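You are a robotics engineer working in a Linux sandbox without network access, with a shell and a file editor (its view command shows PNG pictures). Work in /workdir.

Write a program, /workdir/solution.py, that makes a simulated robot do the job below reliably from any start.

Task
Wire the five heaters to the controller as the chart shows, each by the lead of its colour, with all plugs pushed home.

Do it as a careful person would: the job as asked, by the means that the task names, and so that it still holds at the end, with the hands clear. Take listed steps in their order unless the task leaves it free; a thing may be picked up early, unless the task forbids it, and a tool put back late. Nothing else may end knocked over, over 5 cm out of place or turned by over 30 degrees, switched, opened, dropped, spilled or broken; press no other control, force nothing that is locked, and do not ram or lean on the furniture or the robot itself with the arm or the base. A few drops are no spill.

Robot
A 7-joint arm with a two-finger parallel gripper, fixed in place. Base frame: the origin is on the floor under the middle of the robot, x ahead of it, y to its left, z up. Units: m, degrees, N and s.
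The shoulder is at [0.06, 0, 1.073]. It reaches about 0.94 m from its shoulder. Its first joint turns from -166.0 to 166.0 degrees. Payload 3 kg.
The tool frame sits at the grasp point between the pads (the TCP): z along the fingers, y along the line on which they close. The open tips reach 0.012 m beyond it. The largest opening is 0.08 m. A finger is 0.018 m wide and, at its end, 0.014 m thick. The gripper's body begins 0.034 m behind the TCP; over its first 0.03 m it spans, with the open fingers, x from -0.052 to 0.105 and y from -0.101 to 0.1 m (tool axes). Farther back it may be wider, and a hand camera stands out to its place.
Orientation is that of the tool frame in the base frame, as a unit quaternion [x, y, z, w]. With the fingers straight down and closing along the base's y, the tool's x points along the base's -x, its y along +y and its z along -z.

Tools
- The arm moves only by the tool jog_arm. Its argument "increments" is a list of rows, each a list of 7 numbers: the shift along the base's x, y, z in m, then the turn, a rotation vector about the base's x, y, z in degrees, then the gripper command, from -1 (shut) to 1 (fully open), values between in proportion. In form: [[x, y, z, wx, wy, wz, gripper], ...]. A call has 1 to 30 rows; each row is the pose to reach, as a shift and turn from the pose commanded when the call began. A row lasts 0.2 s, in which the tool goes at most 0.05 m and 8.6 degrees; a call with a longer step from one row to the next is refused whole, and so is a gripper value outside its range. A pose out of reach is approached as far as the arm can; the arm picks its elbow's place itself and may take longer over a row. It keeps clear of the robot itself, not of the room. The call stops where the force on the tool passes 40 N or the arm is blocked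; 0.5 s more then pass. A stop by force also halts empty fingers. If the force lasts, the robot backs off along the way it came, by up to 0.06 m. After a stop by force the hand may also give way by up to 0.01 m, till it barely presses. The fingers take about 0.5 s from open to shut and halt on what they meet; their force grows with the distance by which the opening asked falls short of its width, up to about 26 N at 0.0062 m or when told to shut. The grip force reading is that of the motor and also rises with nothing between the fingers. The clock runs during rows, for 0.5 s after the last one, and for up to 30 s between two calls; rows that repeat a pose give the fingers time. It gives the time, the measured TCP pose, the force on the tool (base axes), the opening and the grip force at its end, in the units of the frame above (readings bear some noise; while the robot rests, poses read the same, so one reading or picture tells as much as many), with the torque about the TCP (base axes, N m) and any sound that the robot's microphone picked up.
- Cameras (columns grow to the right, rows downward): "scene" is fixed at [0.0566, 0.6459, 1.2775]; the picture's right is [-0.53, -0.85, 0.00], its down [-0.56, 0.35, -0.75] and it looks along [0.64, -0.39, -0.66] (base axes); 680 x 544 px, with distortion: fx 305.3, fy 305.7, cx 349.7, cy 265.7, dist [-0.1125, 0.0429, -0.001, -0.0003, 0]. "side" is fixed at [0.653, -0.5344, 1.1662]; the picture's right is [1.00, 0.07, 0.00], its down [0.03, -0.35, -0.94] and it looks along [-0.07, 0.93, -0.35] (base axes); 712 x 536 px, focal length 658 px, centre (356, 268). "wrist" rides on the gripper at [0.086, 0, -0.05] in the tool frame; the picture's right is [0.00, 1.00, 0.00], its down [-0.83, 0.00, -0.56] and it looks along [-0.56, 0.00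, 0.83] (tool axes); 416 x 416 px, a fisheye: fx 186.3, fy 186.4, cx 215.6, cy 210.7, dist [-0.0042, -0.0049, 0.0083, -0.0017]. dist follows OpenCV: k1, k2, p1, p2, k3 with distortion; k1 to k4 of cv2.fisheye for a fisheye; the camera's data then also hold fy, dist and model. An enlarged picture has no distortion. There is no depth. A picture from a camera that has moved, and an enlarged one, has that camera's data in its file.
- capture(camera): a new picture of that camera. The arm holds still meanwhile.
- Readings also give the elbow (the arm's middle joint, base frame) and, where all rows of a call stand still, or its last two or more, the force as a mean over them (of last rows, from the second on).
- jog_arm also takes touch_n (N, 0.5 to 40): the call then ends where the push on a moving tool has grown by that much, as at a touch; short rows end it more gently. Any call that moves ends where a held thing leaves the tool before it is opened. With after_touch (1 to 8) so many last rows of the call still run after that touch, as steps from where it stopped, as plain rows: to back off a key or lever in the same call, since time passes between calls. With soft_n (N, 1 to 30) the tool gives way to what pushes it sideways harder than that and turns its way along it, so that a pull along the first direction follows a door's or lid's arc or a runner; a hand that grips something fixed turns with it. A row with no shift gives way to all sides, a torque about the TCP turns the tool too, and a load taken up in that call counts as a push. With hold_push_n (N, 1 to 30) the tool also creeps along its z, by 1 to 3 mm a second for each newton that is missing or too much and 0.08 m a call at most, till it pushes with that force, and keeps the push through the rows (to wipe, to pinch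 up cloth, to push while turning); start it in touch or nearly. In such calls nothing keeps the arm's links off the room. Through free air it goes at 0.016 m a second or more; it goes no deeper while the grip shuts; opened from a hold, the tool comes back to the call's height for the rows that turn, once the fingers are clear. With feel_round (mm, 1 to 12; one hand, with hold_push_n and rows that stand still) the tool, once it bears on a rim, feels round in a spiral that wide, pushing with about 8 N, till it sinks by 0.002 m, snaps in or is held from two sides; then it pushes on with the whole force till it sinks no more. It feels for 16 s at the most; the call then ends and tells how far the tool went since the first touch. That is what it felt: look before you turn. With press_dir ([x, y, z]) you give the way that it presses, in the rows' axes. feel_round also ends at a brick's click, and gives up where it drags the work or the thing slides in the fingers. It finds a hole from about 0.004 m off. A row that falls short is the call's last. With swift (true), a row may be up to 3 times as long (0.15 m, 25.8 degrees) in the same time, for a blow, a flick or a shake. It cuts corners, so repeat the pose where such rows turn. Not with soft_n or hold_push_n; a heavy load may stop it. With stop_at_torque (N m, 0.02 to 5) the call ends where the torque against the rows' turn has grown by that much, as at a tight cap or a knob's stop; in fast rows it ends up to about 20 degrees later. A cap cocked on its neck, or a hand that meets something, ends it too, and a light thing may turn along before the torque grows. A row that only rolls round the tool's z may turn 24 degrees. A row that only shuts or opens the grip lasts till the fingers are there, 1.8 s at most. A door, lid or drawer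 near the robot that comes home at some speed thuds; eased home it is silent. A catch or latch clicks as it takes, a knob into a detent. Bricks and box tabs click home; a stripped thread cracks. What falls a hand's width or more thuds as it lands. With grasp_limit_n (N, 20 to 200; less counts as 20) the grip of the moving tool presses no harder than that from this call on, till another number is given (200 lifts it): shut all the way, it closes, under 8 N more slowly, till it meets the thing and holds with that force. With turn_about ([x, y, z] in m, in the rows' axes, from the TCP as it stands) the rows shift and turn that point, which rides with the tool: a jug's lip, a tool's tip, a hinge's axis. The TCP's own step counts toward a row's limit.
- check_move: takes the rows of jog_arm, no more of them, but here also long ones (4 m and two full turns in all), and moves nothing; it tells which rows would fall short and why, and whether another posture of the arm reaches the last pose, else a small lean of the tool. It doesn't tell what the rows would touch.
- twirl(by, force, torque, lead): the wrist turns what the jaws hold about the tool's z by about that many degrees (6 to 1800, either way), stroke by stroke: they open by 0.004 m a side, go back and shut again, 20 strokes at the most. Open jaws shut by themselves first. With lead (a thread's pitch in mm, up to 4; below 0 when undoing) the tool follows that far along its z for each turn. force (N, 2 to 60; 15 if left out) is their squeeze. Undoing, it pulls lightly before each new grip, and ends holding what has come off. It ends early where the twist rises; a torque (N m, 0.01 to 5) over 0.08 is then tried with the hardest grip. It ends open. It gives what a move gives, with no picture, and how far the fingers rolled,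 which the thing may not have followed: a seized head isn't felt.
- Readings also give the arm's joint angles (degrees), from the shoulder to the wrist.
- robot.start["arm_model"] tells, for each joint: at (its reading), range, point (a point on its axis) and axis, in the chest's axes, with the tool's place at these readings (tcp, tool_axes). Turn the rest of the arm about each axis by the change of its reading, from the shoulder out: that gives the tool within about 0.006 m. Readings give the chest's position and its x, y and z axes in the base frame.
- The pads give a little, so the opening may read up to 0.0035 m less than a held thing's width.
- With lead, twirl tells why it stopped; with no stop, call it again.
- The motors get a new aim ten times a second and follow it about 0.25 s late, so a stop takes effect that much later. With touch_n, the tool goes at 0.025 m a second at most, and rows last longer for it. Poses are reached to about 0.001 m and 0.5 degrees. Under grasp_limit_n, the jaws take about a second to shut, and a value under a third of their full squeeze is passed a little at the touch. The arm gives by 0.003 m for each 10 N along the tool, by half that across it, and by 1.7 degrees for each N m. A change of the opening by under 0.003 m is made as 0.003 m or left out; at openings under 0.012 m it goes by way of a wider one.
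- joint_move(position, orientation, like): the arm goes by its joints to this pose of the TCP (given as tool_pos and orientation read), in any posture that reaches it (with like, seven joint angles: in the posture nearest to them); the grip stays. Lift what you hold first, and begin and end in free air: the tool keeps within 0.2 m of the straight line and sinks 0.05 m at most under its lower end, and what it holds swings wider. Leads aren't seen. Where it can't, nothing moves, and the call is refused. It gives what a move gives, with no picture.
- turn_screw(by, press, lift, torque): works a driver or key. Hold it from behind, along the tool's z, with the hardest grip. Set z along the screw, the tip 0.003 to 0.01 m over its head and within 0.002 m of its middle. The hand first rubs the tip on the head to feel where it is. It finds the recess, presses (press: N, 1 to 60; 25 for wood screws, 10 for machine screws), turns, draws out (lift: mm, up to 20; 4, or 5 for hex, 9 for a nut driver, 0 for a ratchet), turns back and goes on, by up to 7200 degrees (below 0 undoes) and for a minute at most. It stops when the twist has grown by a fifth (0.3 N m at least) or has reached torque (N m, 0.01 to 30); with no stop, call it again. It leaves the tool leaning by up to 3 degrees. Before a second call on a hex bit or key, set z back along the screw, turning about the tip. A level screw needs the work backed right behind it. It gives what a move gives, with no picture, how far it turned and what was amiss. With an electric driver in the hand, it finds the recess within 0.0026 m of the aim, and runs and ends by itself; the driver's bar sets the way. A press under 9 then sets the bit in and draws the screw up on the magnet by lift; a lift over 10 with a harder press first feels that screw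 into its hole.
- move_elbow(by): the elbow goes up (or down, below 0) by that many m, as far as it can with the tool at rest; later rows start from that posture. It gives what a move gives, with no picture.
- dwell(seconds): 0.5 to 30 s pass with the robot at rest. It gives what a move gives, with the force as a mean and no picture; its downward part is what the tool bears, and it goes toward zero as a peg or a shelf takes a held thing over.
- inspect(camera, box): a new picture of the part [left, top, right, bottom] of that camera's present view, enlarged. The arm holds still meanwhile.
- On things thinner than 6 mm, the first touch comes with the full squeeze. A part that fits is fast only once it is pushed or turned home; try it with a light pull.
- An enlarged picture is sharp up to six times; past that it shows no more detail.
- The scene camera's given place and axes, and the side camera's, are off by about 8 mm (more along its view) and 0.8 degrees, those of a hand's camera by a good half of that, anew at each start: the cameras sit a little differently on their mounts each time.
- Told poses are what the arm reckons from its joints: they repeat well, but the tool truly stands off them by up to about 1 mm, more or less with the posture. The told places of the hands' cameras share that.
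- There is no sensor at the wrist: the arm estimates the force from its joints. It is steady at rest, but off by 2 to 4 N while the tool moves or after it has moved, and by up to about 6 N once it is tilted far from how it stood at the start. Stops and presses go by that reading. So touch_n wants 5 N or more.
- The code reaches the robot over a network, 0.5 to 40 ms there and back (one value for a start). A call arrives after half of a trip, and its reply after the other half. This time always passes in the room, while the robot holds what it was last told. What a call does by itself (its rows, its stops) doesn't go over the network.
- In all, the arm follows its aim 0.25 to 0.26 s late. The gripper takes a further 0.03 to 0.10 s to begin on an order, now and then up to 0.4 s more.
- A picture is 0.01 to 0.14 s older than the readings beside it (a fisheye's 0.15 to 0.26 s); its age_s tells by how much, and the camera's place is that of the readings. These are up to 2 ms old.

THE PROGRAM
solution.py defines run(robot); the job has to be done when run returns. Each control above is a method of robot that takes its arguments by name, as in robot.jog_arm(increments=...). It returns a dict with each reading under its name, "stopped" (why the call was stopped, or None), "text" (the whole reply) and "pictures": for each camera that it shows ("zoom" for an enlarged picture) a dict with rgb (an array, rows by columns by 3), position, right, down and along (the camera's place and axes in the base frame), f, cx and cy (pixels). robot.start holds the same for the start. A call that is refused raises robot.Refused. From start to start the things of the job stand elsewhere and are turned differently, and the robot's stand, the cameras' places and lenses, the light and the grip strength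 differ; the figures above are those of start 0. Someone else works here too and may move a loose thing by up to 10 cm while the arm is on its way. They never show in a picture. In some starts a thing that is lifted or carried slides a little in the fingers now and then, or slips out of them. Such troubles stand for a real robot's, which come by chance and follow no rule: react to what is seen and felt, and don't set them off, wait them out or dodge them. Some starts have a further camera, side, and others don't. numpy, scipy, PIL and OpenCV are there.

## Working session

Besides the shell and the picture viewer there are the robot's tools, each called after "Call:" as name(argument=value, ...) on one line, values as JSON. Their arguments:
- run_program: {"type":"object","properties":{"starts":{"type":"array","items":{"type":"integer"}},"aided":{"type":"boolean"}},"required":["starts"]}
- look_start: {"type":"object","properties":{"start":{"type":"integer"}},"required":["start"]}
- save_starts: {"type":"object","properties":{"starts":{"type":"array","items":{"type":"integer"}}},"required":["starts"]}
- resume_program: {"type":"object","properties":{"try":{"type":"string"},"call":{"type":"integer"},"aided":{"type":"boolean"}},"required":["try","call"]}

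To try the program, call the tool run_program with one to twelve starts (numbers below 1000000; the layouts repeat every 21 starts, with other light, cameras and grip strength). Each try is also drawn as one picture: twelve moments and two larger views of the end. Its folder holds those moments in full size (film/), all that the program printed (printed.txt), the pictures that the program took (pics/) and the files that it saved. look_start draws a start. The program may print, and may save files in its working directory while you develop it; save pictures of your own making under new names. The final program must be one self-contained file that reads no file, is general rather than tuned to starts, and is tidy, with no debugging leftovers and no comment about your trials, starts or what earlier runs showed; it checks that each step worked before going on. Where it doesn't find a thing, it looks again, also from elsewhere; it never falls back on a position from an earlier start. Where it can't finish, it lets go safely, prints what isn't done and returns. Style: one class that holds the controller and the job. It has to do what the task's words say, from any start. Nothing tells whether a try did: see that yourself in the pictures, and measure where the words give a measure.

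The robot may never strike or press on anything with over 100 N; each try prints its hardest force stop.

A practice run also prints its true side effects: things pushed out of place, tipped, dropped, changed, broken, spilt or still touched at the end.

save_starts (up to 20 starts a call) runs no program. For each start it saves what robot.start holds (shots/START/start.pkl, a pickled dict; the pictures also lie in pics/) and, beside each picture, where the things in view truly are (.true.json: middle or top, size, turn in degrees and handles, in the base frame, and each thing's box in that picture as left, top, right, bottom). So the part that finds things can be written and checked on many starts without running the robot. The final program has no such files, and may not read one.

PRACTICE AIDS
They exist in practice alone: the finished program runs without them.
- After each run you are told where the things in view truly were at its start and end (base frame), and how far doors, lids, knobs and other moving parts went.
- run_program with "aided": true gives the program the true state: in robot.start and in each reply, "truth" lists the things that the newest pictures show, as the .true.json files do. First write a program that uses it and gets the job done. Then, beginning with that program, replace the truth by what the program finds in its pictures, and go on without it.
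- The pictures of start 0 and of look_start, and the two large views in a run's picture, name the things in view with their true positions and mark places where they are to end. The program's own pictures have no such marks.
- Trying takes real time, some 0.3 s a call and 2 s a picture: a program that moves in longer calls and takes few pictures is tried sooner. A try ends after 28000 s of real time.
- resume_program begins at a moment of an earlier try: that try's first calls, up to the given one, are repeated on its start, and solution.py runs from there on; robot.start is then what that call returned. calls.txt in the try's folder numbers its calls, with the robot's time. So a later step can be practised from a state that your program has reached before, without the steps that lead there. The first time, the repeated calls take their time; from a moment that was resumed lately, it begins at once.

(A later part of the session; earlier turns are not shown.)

View /workdir/m_scene_0.jpg

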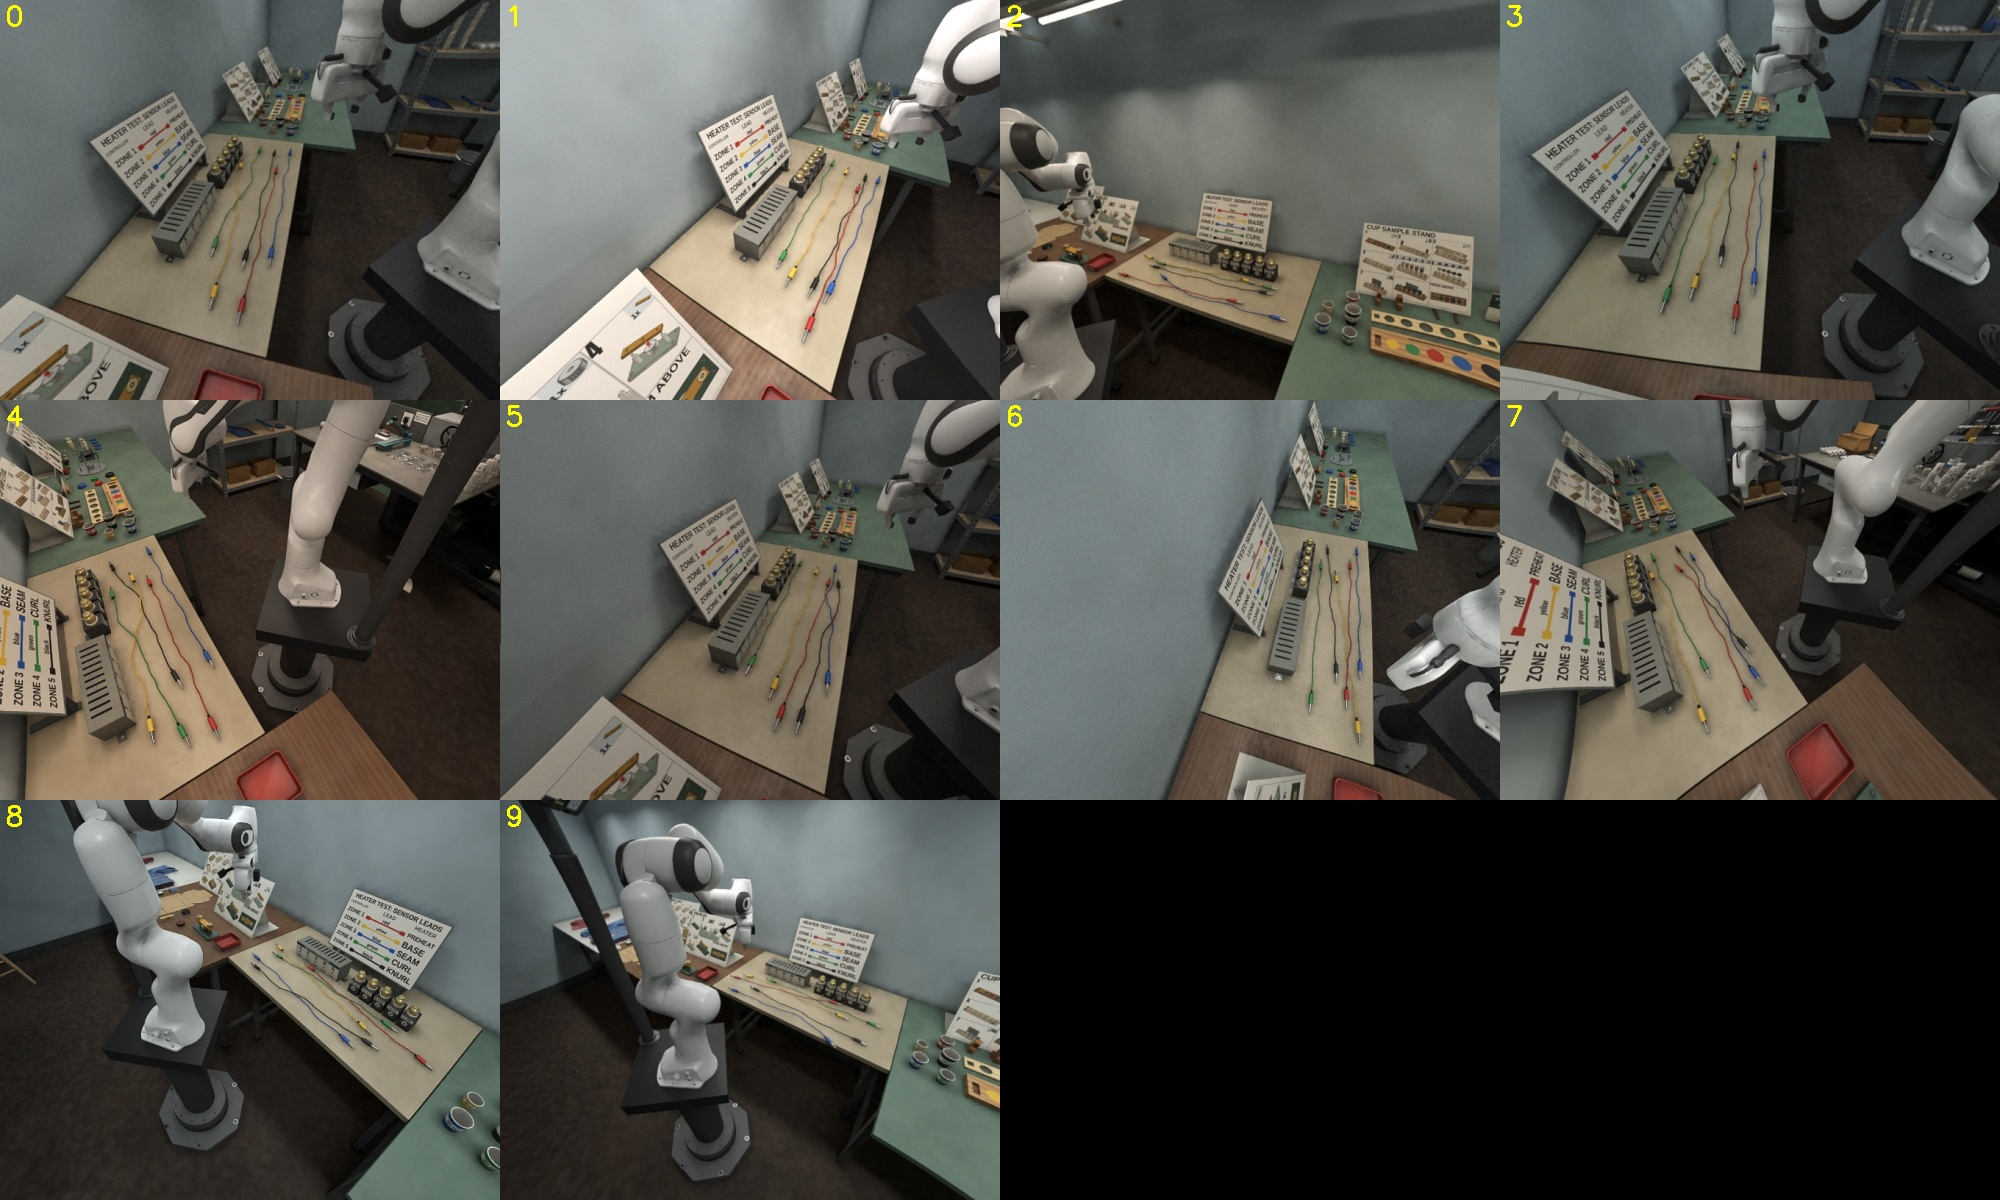

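View /workdir/m_side_0.jpg

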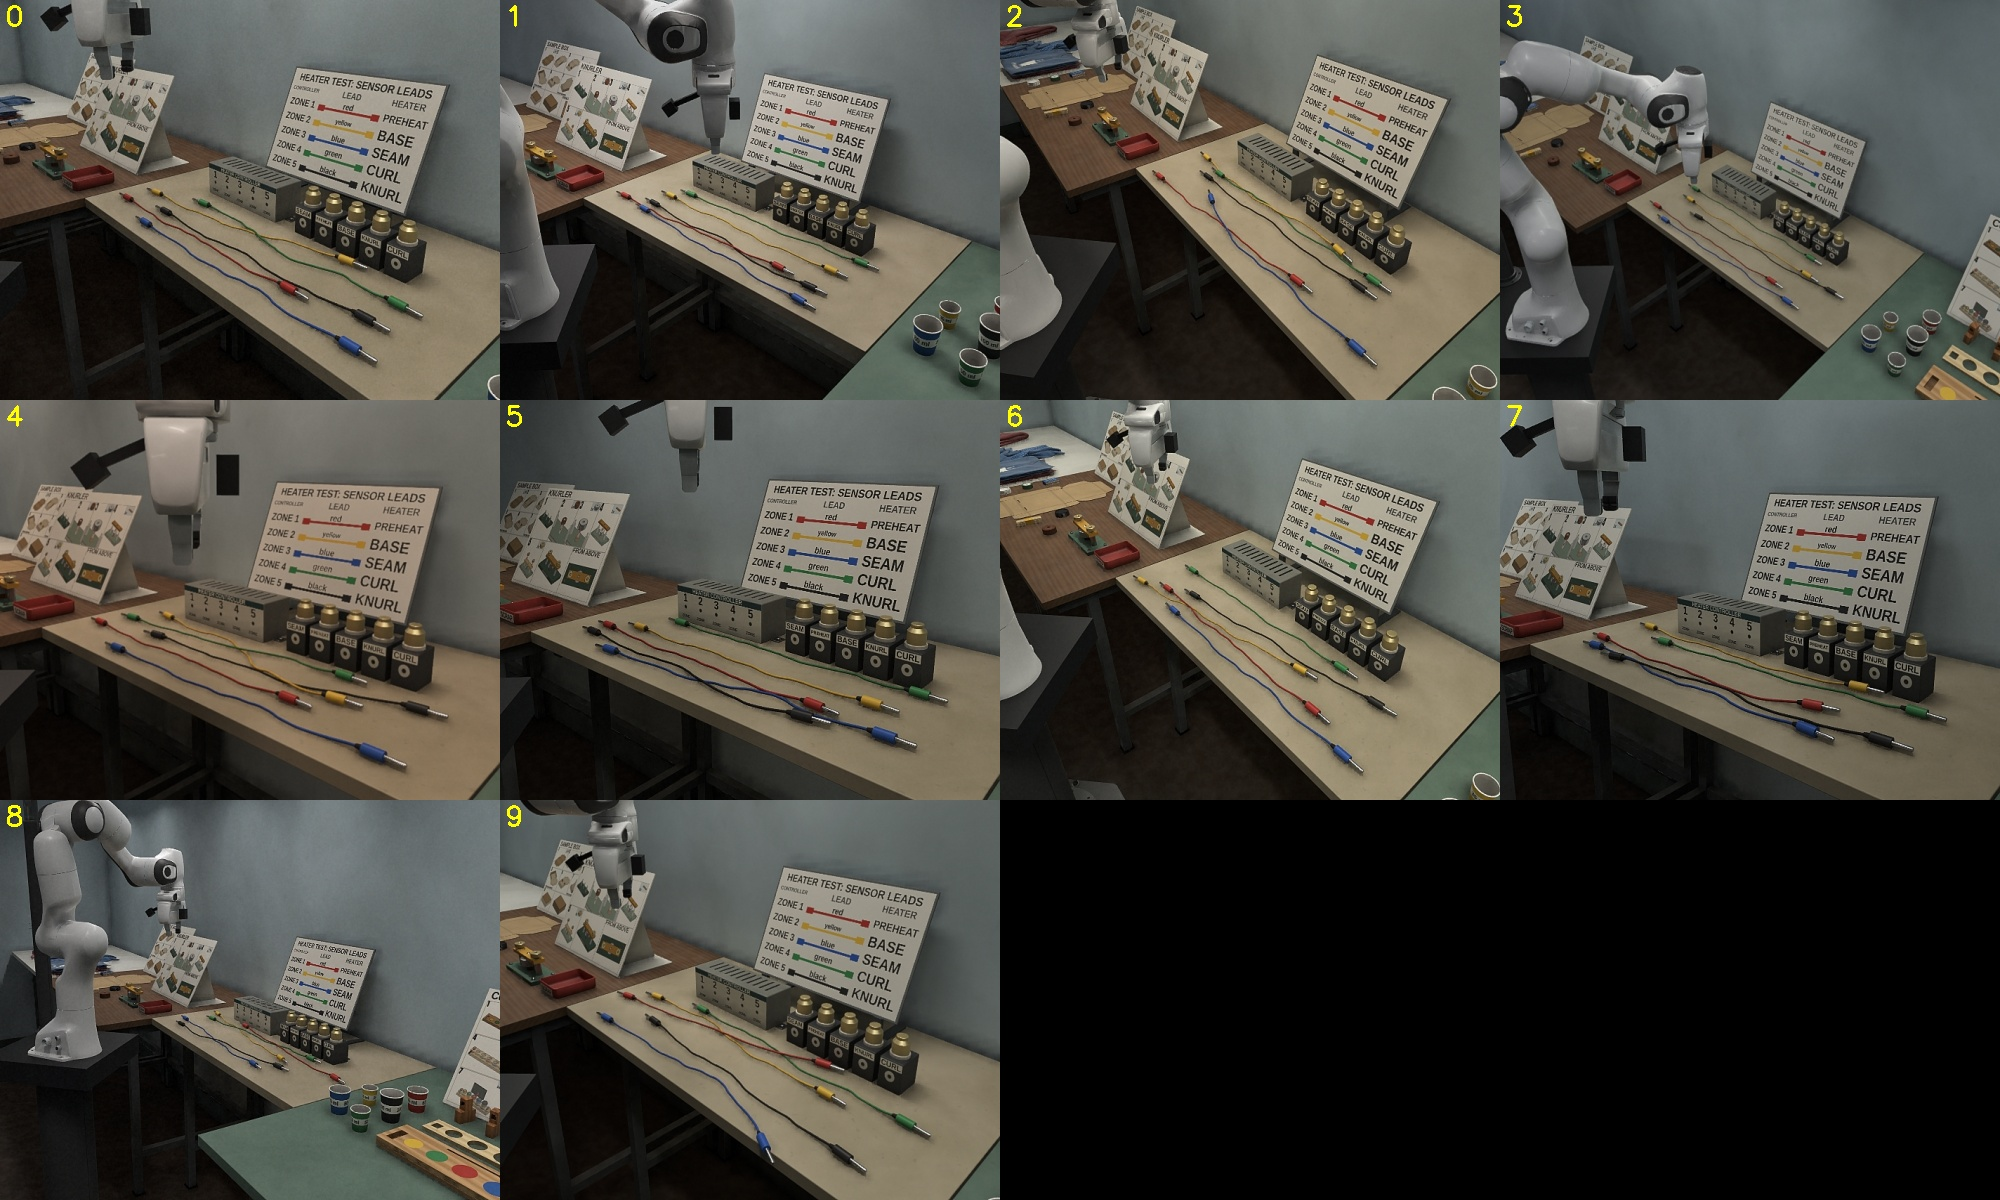

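View /workdir/shots/0/pics/000_side.png

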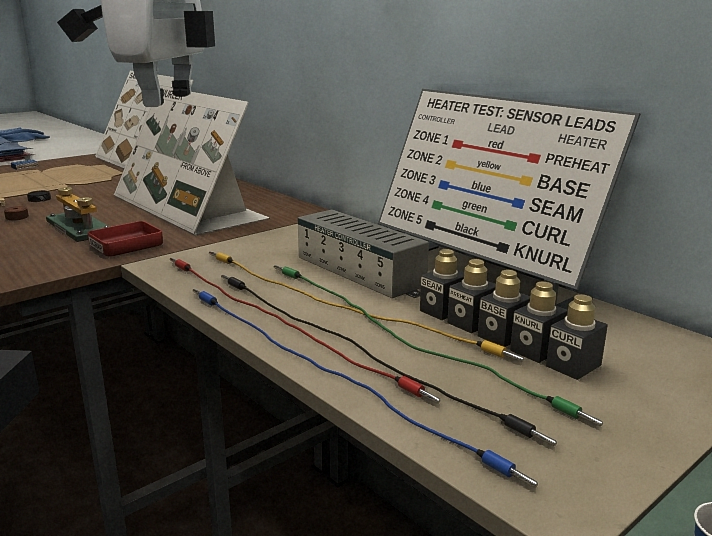

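View /workdir/m_side_10.jpg

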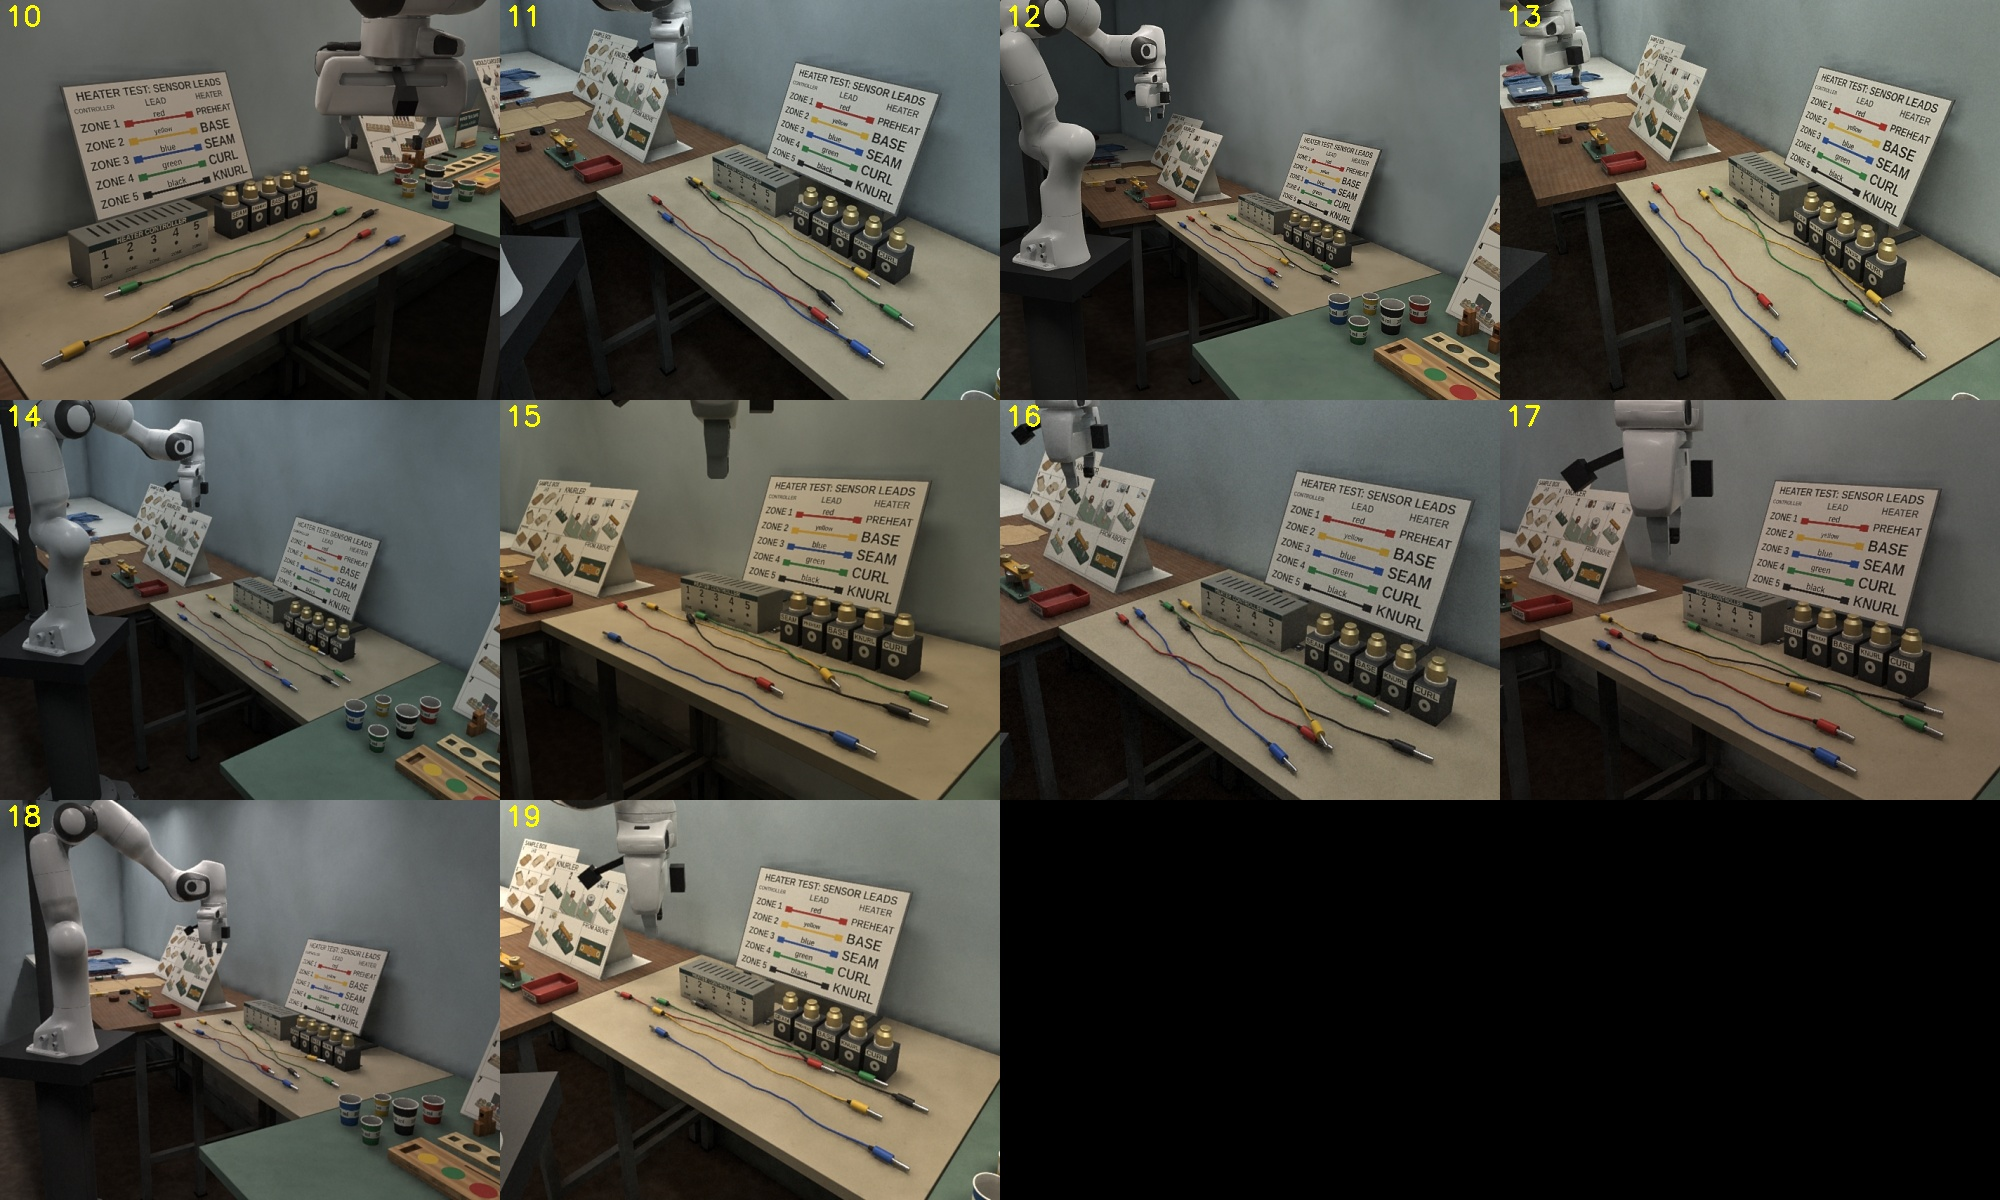

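View /workdir/m_scene_10.jpg

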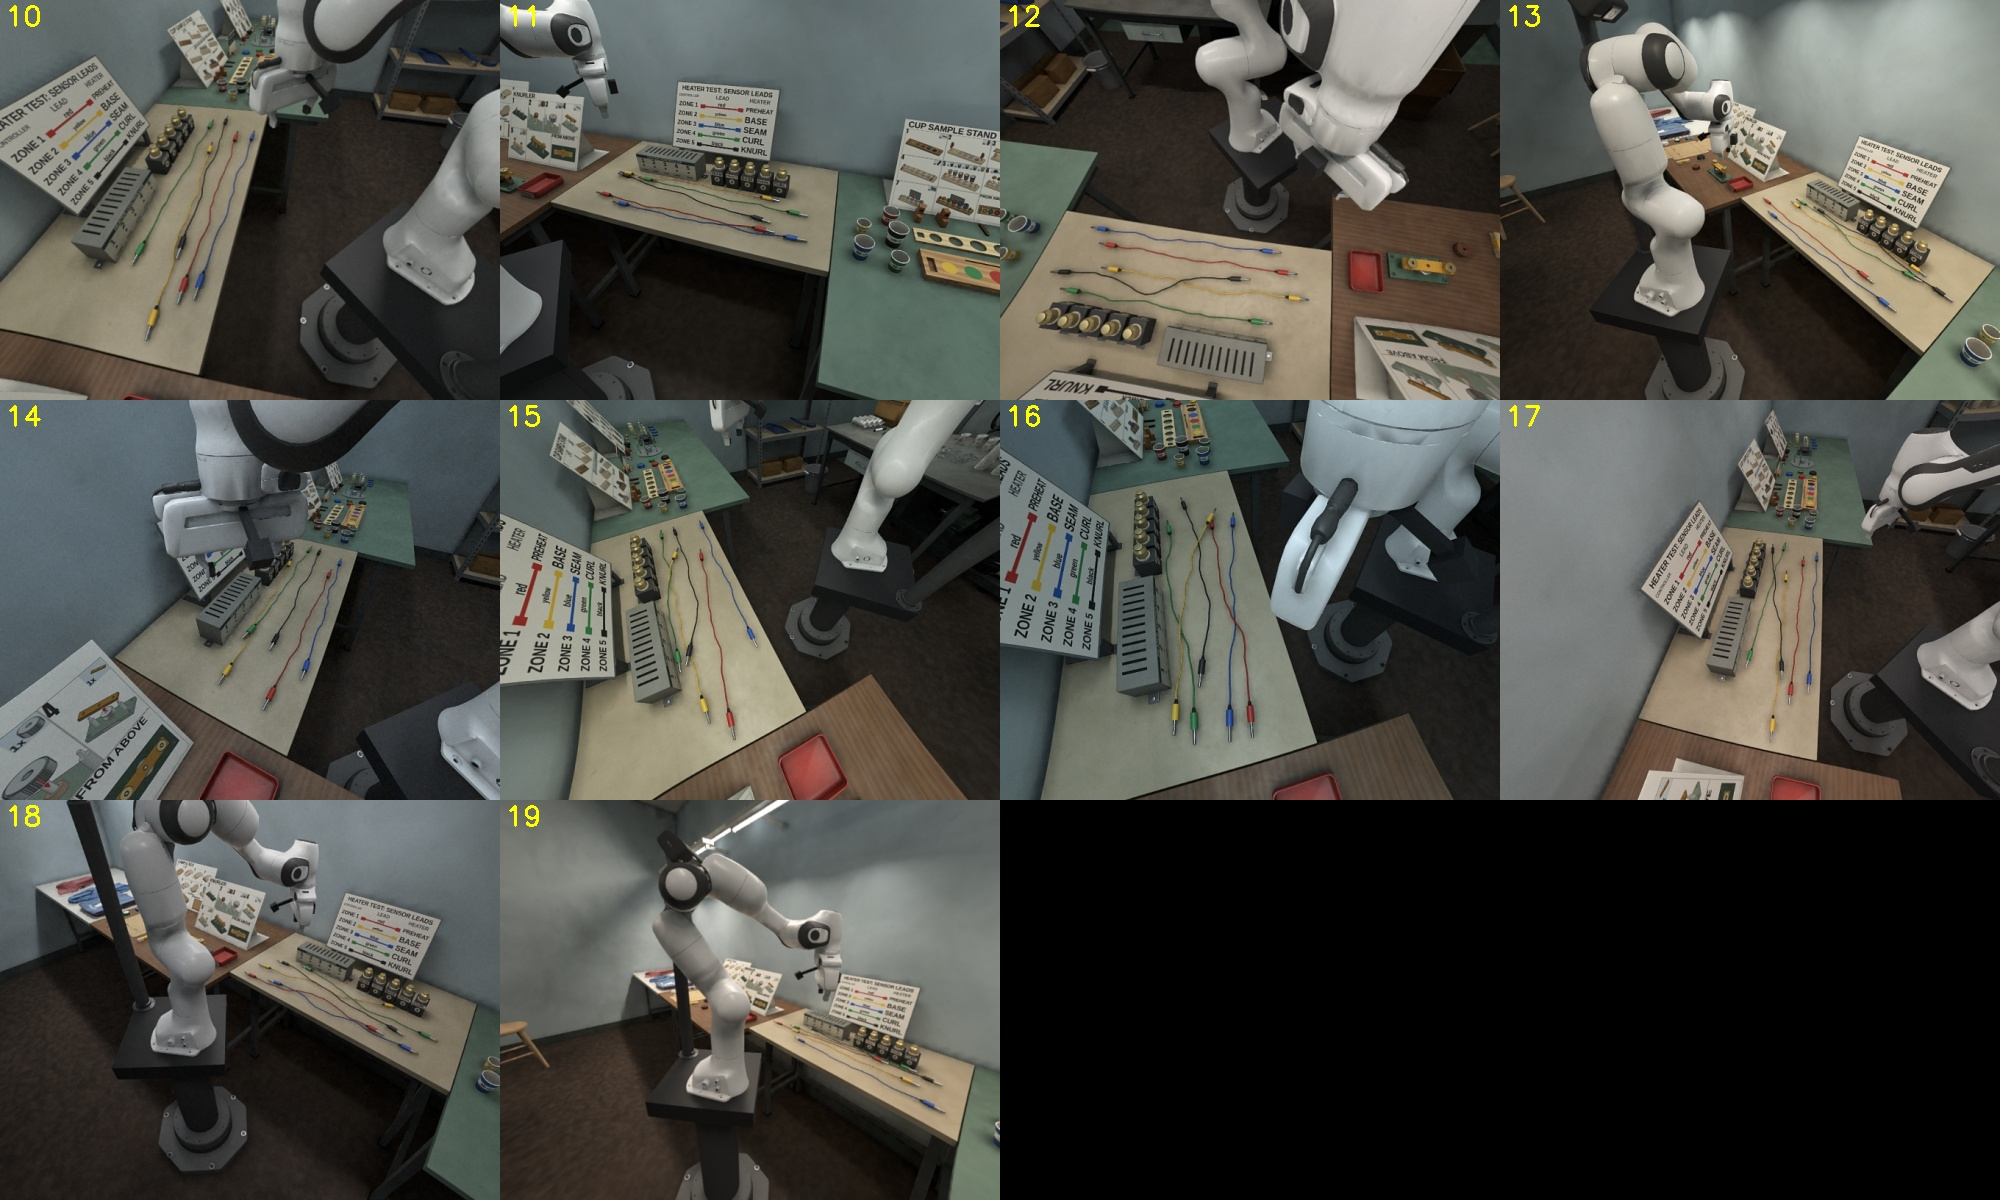

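View /workdir/m_wrist_0.jpg

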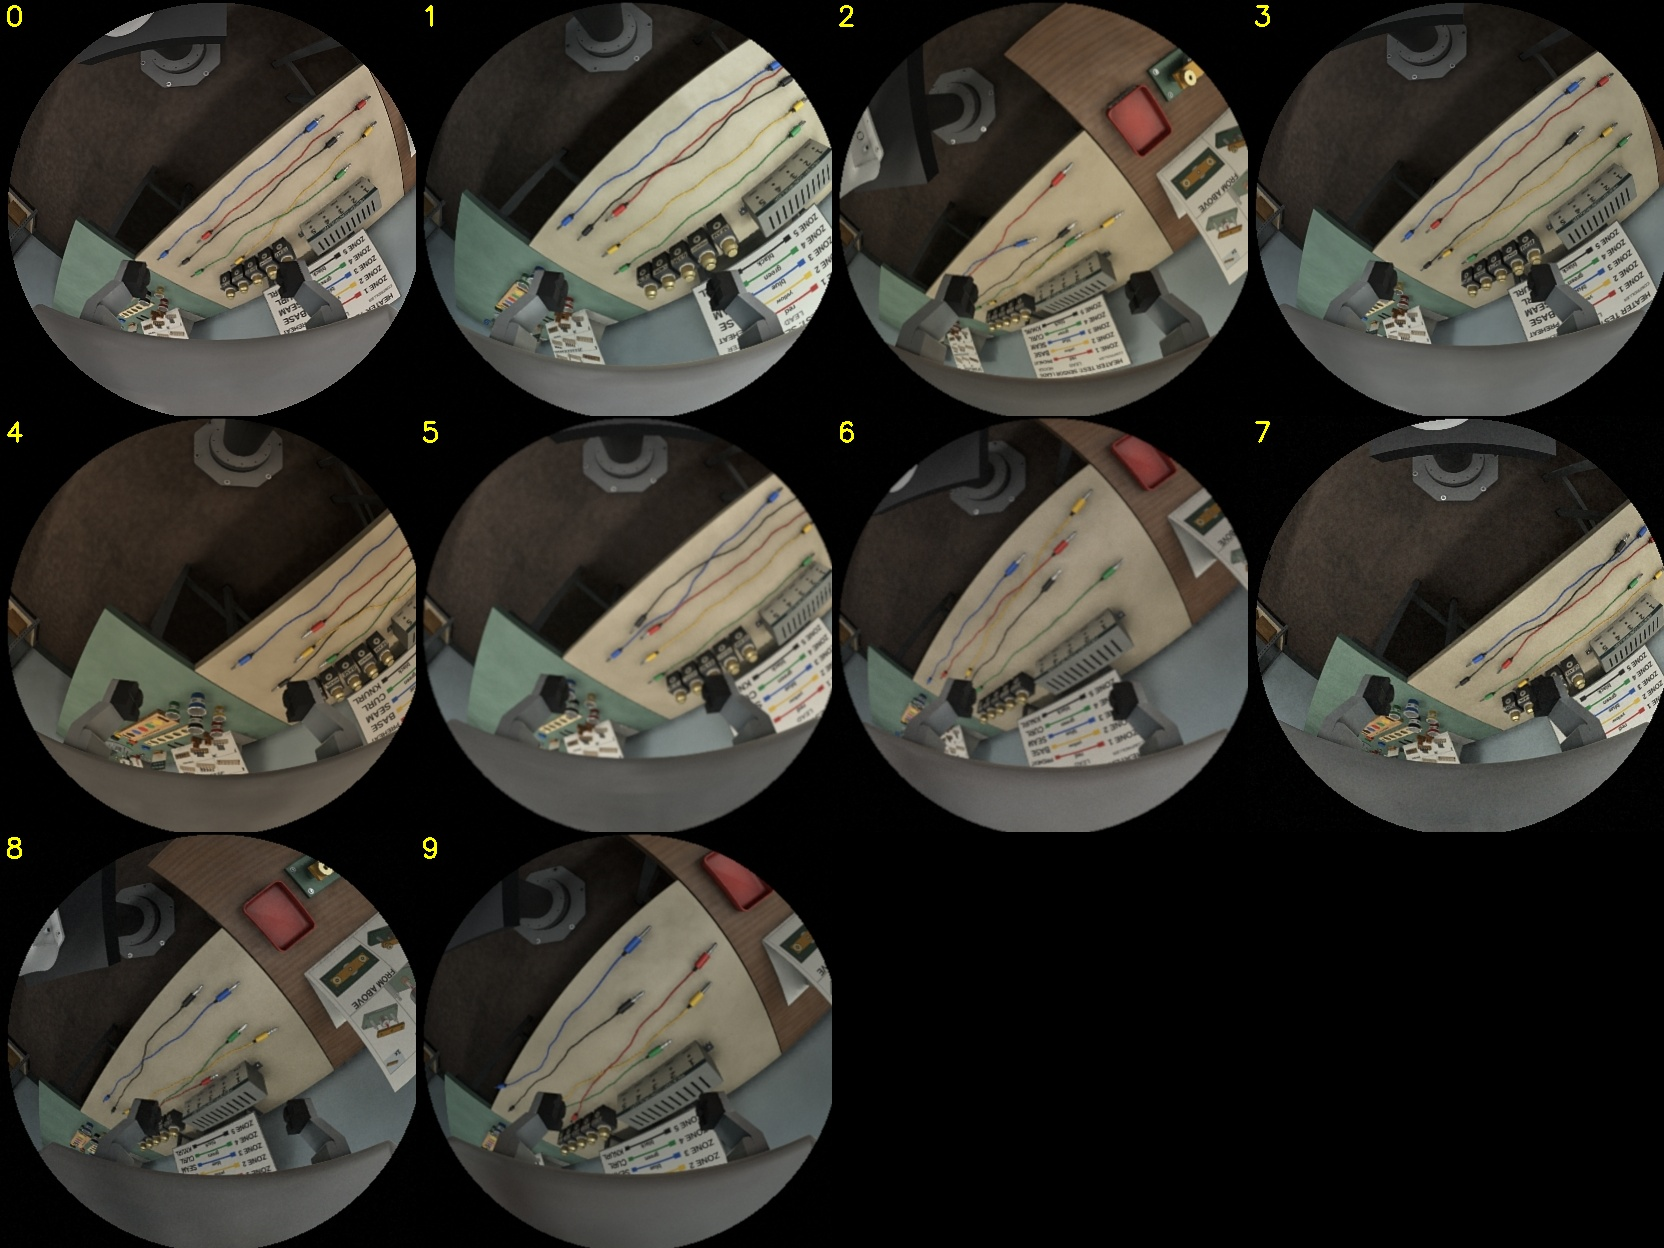

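```bash
cd /workdir; python3 -c "
import json,numpy as np
for i in range(20):
    th={}
    names=set()
    for c in ['scene','side','wrist']:
        for t in json.load(open(f'shots/{i}/pics/000_{c}.true.json'))['things']:
            names.add(t['name'])
            if 'plug' in t['name']: th[(t['name'],tuple(t['centre']))]=t
    P=np.array([k[1] for k in th])
    L=[]
    for col in ['red','yellow','blue','green','black']:
        q=np.array([k[1] for k in th if k[0].startswith(col)])
        d=q[0]-q[-1]
        L.append((round(float(np.linalg.norm(d)),3),int(np.degrees(np.arctan2(d[1],d[0]))%180)))
    print(i,len(th),len(names),P.mean(0).round(3),P.min(0),P.max(0),np.linalg.norm(P[:,:2]-[.06,0],axis=1).max().round(2),L)
"

```

```text
0 10 10 [0.564 0.332 0.737] [0.253 0.021 0.737] [0.862 0.611 0.737] 0.81 [(0.588, 136), (0.585, 144), (0.588, 136), (0.582, 134), (0.588, 136)]
1 10 10 [0.491 0.261 0.737] [ 0.188 -0.03   0.737] [0.813 0.5   0.737] 0.76 [(0.589, 136), (0.588, 134), (0.588, 131), (0.587, 137), (0.585, 132)]
2 10 11 [0.503 0.35  0.737] [0.161 0.006 0.737] [0.782 0.66  0.737] 0.74 [(0.588, 140), (0.585, 137), (0.582, 131), (0.587, 138), (0.588, 138)]
3 10 10 [0.558 0.34  0.737] [0.253 0.054 0.737] [0.856 0.651 0.737] 0.8 [(0.588, 136), (0.588, 134), (0.588, 136), (0.588, 135), (0.588, 139)]
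4 10 10 [0.493 0.282 0.737] [ 0.195 -0.057  0.737] [0.801 0.569 0.737] 0.74 [(0.588, 134), (0.577, 125), (0.588, 136), (0.585, 140), (0.585, 142)]
5 10 10 [0.491 0.27  0.737] [ 0.208 -0.011  0.737] [0.814 0.526 0.737] 0.76 [(0.588, 133), (0.588, 135), (0.583, 140), (0.588, 135), (0.584, 133)]
6 10 11 [0.555 0.194 0.737] [ 0.225 -0.126  0.737] [0.864 0.489 0.737] 0.8 [(0.588, 135), (0.588, 145), (0.588, 136), (0.588, 137), (0.587, 142)]
7 10 10 [0.528 0.328 0.737] [0.253 0.044 0.737] [0.838 0.638 0.738] 0.79 [(0.583, 136), (0.587, 135), (0.585, 133), (0.589, 138), (0.585, 139)]
8 10 11 [0.535 0.267 0.737] [ 0.239 -0.017  0.737] [0.871 0.574 0.737] 0.81 [(0.589, 129), (0.587, 126), (0.587, 131), (0.587, 139), (0.584, 140)]
9 10 11 [0.52  0.319 0.737] [0.223 0.011 0.737] [0.846 0.592 0.737] 0.79 [(0.585, 146), (0.584, 133), (0.576, 131), (0.587, 132), (0.588, 131)]
10 10 10 [0.56  0.333 0.737] [0.277 0.06  0.737] [0.86  0.611 0.737] 0.81 [(0.588, 135), (0.588, 139), (0.588, 133), (0.589, 133), (0.588, 138)]
11 10 11 [0.561 0.235 0.737] [ 0.285 -0.074  0.737] [0.834 0.531 0.737] 0.77 [(0.588, 135), (0.586, 135), (0.589, 136), (0.588, 132), (0.588, 126)]
12 10 10 [0.539 0.296 0.737] [0.265 0.011 0.737] [0.845 0.574 0.738] 0.79 [(0.588, 135), (0.586, 135), (0.588, 136), (0.588, 136), (0.57, 142)]
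13 10 11 [0.572 0.364 0.737] [0.238 0.07  0.737] [0.897 0.611 0.737] 0.85 [(0.588, 134), (0.581, 143), (0.588, 135), (0.578, 134), (0.582, 133)]
14 10 11 [0.62  0.16  0.738] [ 0.304 -0.129  0.737] [0.926 0.474 0.742] 0.87 [(0.588, 134), (0.588, 139), (0.588, 137), (0.588, 133), (0.589, 137)]
15 10 10 [0.557 0.384 0.738] [0.272 0.047 0.737] [0.855 0.696 0.741] 0.81 [(0.587, 125), (0.58, 130), (0.588, 134), (0.583, 130), (0.579, 127)]
16 10 10 [0.507 0.44  0.739] [0.244 0.169 0.737] [0.79  0.715 0.753] 0.78 [(0.584, 133), (0.579, 117), (0.588, 122), (0.584, 135), (0.581, 133)]
17 10 10 [0.536 0.296 0.737] [ 0.238 -0.006  0.737] [0.85  0.592 0.737] 0.8 [(0.588, 135), (0.588, 137), (0.588, 134), (0.589, 129), (0.587, 146)]
18 10 10 [0.595 0.179 0.737] [ 0.269 -0.114  0.737] [0.893 0.445 0.737] 0.84 [(0.573, 139), (0.579, 147), (0.579, 135), (0.581, 127), (0.585, 126)]
19 10 10 [0.554 0.288 0.737] [ 0.239 -0.058  0.737] [0.841 0.572 0.737] 0.78 [(0.588, 141), (0.588, 135), (0.589, 133), (0.588, 139), (0.587, 132)]
```

```bash
mkdir -p /workdir/dev; cd /workdir; cat > dev/base.py <<'EOF'
import numpy as np, cv2, pickle, time
from scipy.spatial.transform import Rotation as Rot
np.set_printoptions(precision=4, suppress=True, linewidth=200)
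def unit(v):
    v=np.asarray(v,float); return v/np.linalg.norm(v)
def frame(xdir, pitch=0.0):
    """tool x along horizontal xdir, z down, then pitched: + raises tool x"""
    x=unit([xdir[0],xdir[1],0]); z=np.array([0,0,-1.]); y=np.cross(z,x)
    c,s=np.cos(np.radians(pitch)),np.sin(np.radians(pitch))
    return np.column_stack([c*x-s*z, y, s*x+c*z])
class Arm:
    def __init__(s,robot):
        s.r=robot; s.last=robot.start; s.g=1.0
        s.p=np.array(s.last['tool_pos']); s.R=Rot.from_quat(s.last['orientation']).as_matrix()
        s.log=[]
    def meas(s): return np.array(s.last['tool_pos']), Rot.from_quat(s.last['orientation']).as_matrix()
    def move(s,p=None,R=None,g=None,step=0.04,turn=8,hold=0,show=True,**kw):
        p=s.p if p is None else np.asarray(p,float); R=s.R if R is None else R
        if g is not None: s.g=g
        while True:
            d=p-s.p; w=Rot.from_matrix(R@s.R.T).as_rotvec(degrees=True)
            n=max(1,int(np.ceil(max(np.linalg.norm(d)/step,np.linalg.norm(w)/turn))))
            m=min(n,30-hold)
            rows=[[*(d*k/n),*(w*k/n),s.g] for k in range(1,m+1)]
            rows+=[rows[-1]]*hold
            t=time.time()
            s.last=s.r.jog_arm(increments=[[float(a) for a in r] for r in rows],**kw)
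            s.p=s.p+d*m/n; s.R=Rot.from_rotvec(w*m/n,degrees=True).as_matrix()@s.R
            mp,mR=s.meas()
            if show: print('move',len(rows),'t',s.last['clock'],'err',(mp-s.p)*1000,Rot.from_matrix(mR@s.R.T).as_rotvec(degrees=True).round(1),'F',s.last['contact_force'],'gap',s.last['finger_gap'],s.last['gripper_force'],'q',s.last['joint angles'],s.last['stopped'],list(s.last.get('pictures',{})))
            if s.last['stopped']:
                print(s.last['text'])
                s.p,s.R=mp,mR
                return s.last
            if m==n: return s.last
    def cap(s,cam='wrist',box=None,tag=''):
        r=s.r.capture(camera=cam) if box is None else s.r.inspect(camera=cam,box=[int(b) for b in box])
        pic=list(r['pictures'].values())[0]
        s.log.append((tag,pic,{k:v for k,v in r.items() if k not in('pictures','scene','wrist','side','zoom')}))
        return pic
    def save(s):
        pickle.dump(s.log,open('log.pkl','wb'))
EOF
cat > dev/e1.py <<'EOF'
def run(robot):
    a=Arm(robot)
    u=unit([1,-1,0]); v=unit([1,1,0]); c=np.array([0.564,0.332,0.73])
    up=np.array([0,0,1.])
    r=a.move(c-0.08*v+0.25*up,frame(-v,0)); print(r['text']); print(r.keys())
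    a.cap()
    p=a.cap(box=[108,80,308,280]); print({k:(x.shape if k=='rgb' else x) for k,x in p.items()})
    for du in (-0.13,0.13):
        a.move(c+0.03*v+du*u+0.09*up,frame(-v,-15))
        a.cap()
        p=a.cap(box=[115,170,315,320]); print({k:(x.shape if k=='rgb' else x) for k,x in p.items()})
        a.cap(box=[180,200,250,270])
    a.cap('side',box=[400,220,640,400])
    a.cap('side',box=[280,190,440,310])
    a.cap('side')
    a.save()
EOF
cat dev/base.py dev/e1.py > solution.py
```

```text
(no output)
```

Call:
run_program(starts=[0])

```text
start 0: the program ran to its end; ended at 6 s after 14 calls; force stops 0; side effects: none; picture: runs/002_start0/film.png
truly, at the start (base frame, m): red lead middle [0.465, 0.365, 0.733]; red plug middle [0.253, 0.568, 0.737], turned -134.0 degrees; red plug middle [0.68, 0.164, 0.737], turned 47.0 degrees; yellow lead middle [0.551, 0.434, 0.733]; yellow plug middle [0.318, 0.611, 0.737], turned -128.0 degrees; yellow plug middle [0.795, 0.272, 0.737], turned 52.0 degrees; blue lead middle [0.554, 0.222, 0.733]; blue plug middle [0.34, 0.424, 0.737], turned 48.0 degrees; blue plug middle [0.768, 0.021, 0.737], turned 49.0 degrees; green lead middle [0.656, 0.336, 0.733]; green plug middle [0.455, 0.547, 0.737], turned 51.0 degrees; green plug middle [0.862, 0.131, 0.737], turned -136.0 degrees; black lead middle [0.585, 0.289, 0.733]; black plug middle [0.371, 0.491, 0.737], turned -134.0 degrees; black plug middle [0.801, 0.09, 0.737], turned 47.0 degrees
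truly, at the end (base frame, m): red lead middle [0.465, 0.365, 0.733]; red plug middle [0.253, 0.568, 0.737], turned -134.0 degrees; red plug middle [0.68, 0.164, 0.737], turned 47.0 degrees; yellow lead middle [0.551, 0.434, 0.733]; yellow plug middle [0.318, 0.611, 0.737], turned -128.0 degrees; yellow plug middle [0.795, 0.272, 0.737], turned 52.0 degrees; blue lead middle [0.554, 0.222, 0.733]; blue plug middle [0.34, 0.424, 0.737], turned 48.0 degrees; blue plug middle [0.768, 0.021, 0.737], turned 49.0 degrees; green lead middle [0.656, 0.336, 0.733]; green plug middle [0.455, 0.547, 0.737], turned 51.0 degrees; green plug middle [0.862, 0.131, 0.737], turned -136.0 degrees; black lead middle [0.585, 0.289, 0.733]; black plug middle [0.371, 0.491, 0.737], turned -134.0 degrees; black plug middle [0.801, 0.09, 0.737], turned 47.0 degrees; blue sample cup middle [0.924, -0.101, 0.758], turned -45.0 degrees
move 6 t 1.7 err [ 0.3685  0.5685 -0.3   ] [-0.1 -0.   0.4] F [-0.9, -0.9, 1.0] gap 0.08 0.2 q [31.9, 3.0, -0.2, 129.3, -0.2, 47.8, -13.6] None []
clock: 1.7
tool_pos: [0.5078, 0.276, 0.9797]
orientation: [-0.386, 0.922, -0.001, 0.0]
contact_force: [-0.9, -0.9, 1.0]
wrist_torque: [0.26, -0.13, 0.03]
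finger_gap: 0.08
gripper_force: 0.2
joint angles: [31.9, 3.0, -0.2, 129.3, -0.2, 47.8, -13.6]
elbow: [0.1442, 0.0521, 1.3839]
joints allow a turn about the tool's z of: [130.0, -190.0]
chest position: [-0.0001, -0.0001, 1.073]
chest axes: [[1.0, 0.0, 0.0001], [0.0, 1.0, 0.0], [-0.0001, 0.0, 1.0]]
dict_keys(['stopped', 'text', 'clock', 'tool_pos', 'orientation', 'contact_force', 'wrist_torque', 'finger_gap', 'gripper_force', 'joint angles', 'elbow', "joints allow a turn about the tool's z of", 'chest position', 'chest axes', 'pictures'])
{'position': array([0.4476, 0.2154, 1.0303]), 'right': array([-0.7114,  0.7028, -0.0034]), 'down': array([0.5797, 0.5895, 0.5625]), 'along': array([ 0.3973,  0.3982, -0.8268]), 'f': 278.7, 'cx': 228.3, 'cy': 284.5, 'age_s': 0.216, 'rgb': (416, 416, 3)}
move 6 t 3.5 err [-0.2893  0.6629  0.6   ] [-0.1  0.2  0.1] F [-0.7, 0.6, 1.6] gap 0.08 0.0 q [43.6, 31.1, 1.9, 121.5, -3.9, 12.7, 3.7] None []
{'position': array([0.4257, 0.3779, 0.8466]), 'right': array([-0.708 ,  0.7063,  0.0012]), 'down': array([0.463 , 0.4628, 0.756 ]), 'along': array([ 0.5333,  0.5357, -0.6547]), 'f': 300.9, 'cx': 209.3, 'cy': 131.2, 'age_s': 0.237, 'rgb': (416, 416, 3)}
move 7 t 5.5 err [ 0.1629  0.2107 -0.5   ] [0.2 0.4 0.3] F [-0.9, 1.7, 0.0] gap 0.08 0.1 q [11.6, 37.7, 11.1, 109.5, -0.3, 20.1, -25.4] None []
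{'position': array([0.6101, 0.1932, 0.8459]), 'right': array([-0.7094,  0.7048,  0.0049]), 'down': array([0.464 , 0.4617, 0.7559]), 'along': array([ 0.5306,  0.5385, -0.6546]), 'f': 300.9, 'cx': 209.3, 'cy': 131.2, 'age_s': 0.232, 'rgb': (416, 416, 3)}
```

```bash
cd /workdir; ls -R runs/002_start0 | head -60; cat runs/002_start0/calls.txt | head -20; cat > dev/mont.py <<'EOF'
import sys,cv2,numpy as np
def mont(ims,cols,size=None,out='m.jpg'):
    ims=[cv2.imread(i) if isinstance(i,str) else i for i in ims]
    if size: ims=[cv2.resize(i,None,fx=size/max(i.shape[:2]),fy=size/max(i.shape[:2]),interpolation=cv2.INTER_AREA if size<max(i.shape[:2]) else cv2.INTER_CUBIC) for i in ims]
    H=max(i.shape[0] for i in ims);W=max(i.shape[1] for i in ims)
    rows=(len(ims)+cols-1)//cols
    o=np.zeros((rows*H,cols*W,3),np.uint8)
    for k,i in enumerate(ims):
        if i.ndim==2: i=np.dstack([i]*3)
        o[k//cols*H:k//cols*H+i.shape[0],k%cols*W:k%cols*W+i.shape[1]]=i
    cv2.imwrite(out,o,[cv2.IMWRITE_JPEG_QUALITY,90] if out.endswith('jpg') else [])
if __name__=='__main__':
    mont(sys.argv[3:],int(sys.argv[1]),int(sys.argv[2]) or None,'/workdir/m.jpg')
EOF
python3 dev/mont.py 4 480 $(ls runs/002_start0/pics/*.png | grep -v 000_)
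```

```text
runs/002_start0:
calls.txt
film
film.png
log.pkl
pics
printed.txt
solution.py

runs/002_start0/film:
00_0s.png
01_0s.png
02_0s.png
03_6s.png
04_6s.png
05_6s.png
06_6s.png
07_6s.png
08_6s.png
09_6s.png
10_6s.png
11_6s.png

runs/002_start0/pics:
000_scene.json
000_scene.png
000_side.json
000_side.png
000_wrist.json
000_wrist.png
002_wrist.json
002_wrist.png
003_zoom.json
003_zoom.png
005_wrist.json
005_wrist.png
006_zoom.json
006_zoom.png
007_zoom.json
007_zoom.png
010_wrist.json
010_wrist.png
011_zoom.json
011_zoom.png
012_zoom.json
012_zoom.png
013_zoom.json
013_zoom.png
014_zoom.json
014_zoom.png
015_side.json
015_side.png
1 1.7 s jog_arm
2 1.8 s capture
3 1.8 s inspect
4 3.5 s jog_arm
5 3.5 s capture
6 3.6 s inspect
7 3.6 s inspect
8 5.5 s jog_arm
9 5.6 s capture
10 5.6 s inspect
11 5.6 s inspect
12 5.7 s inspect
13 5.7 s inspect
14 5.7 s capture
```

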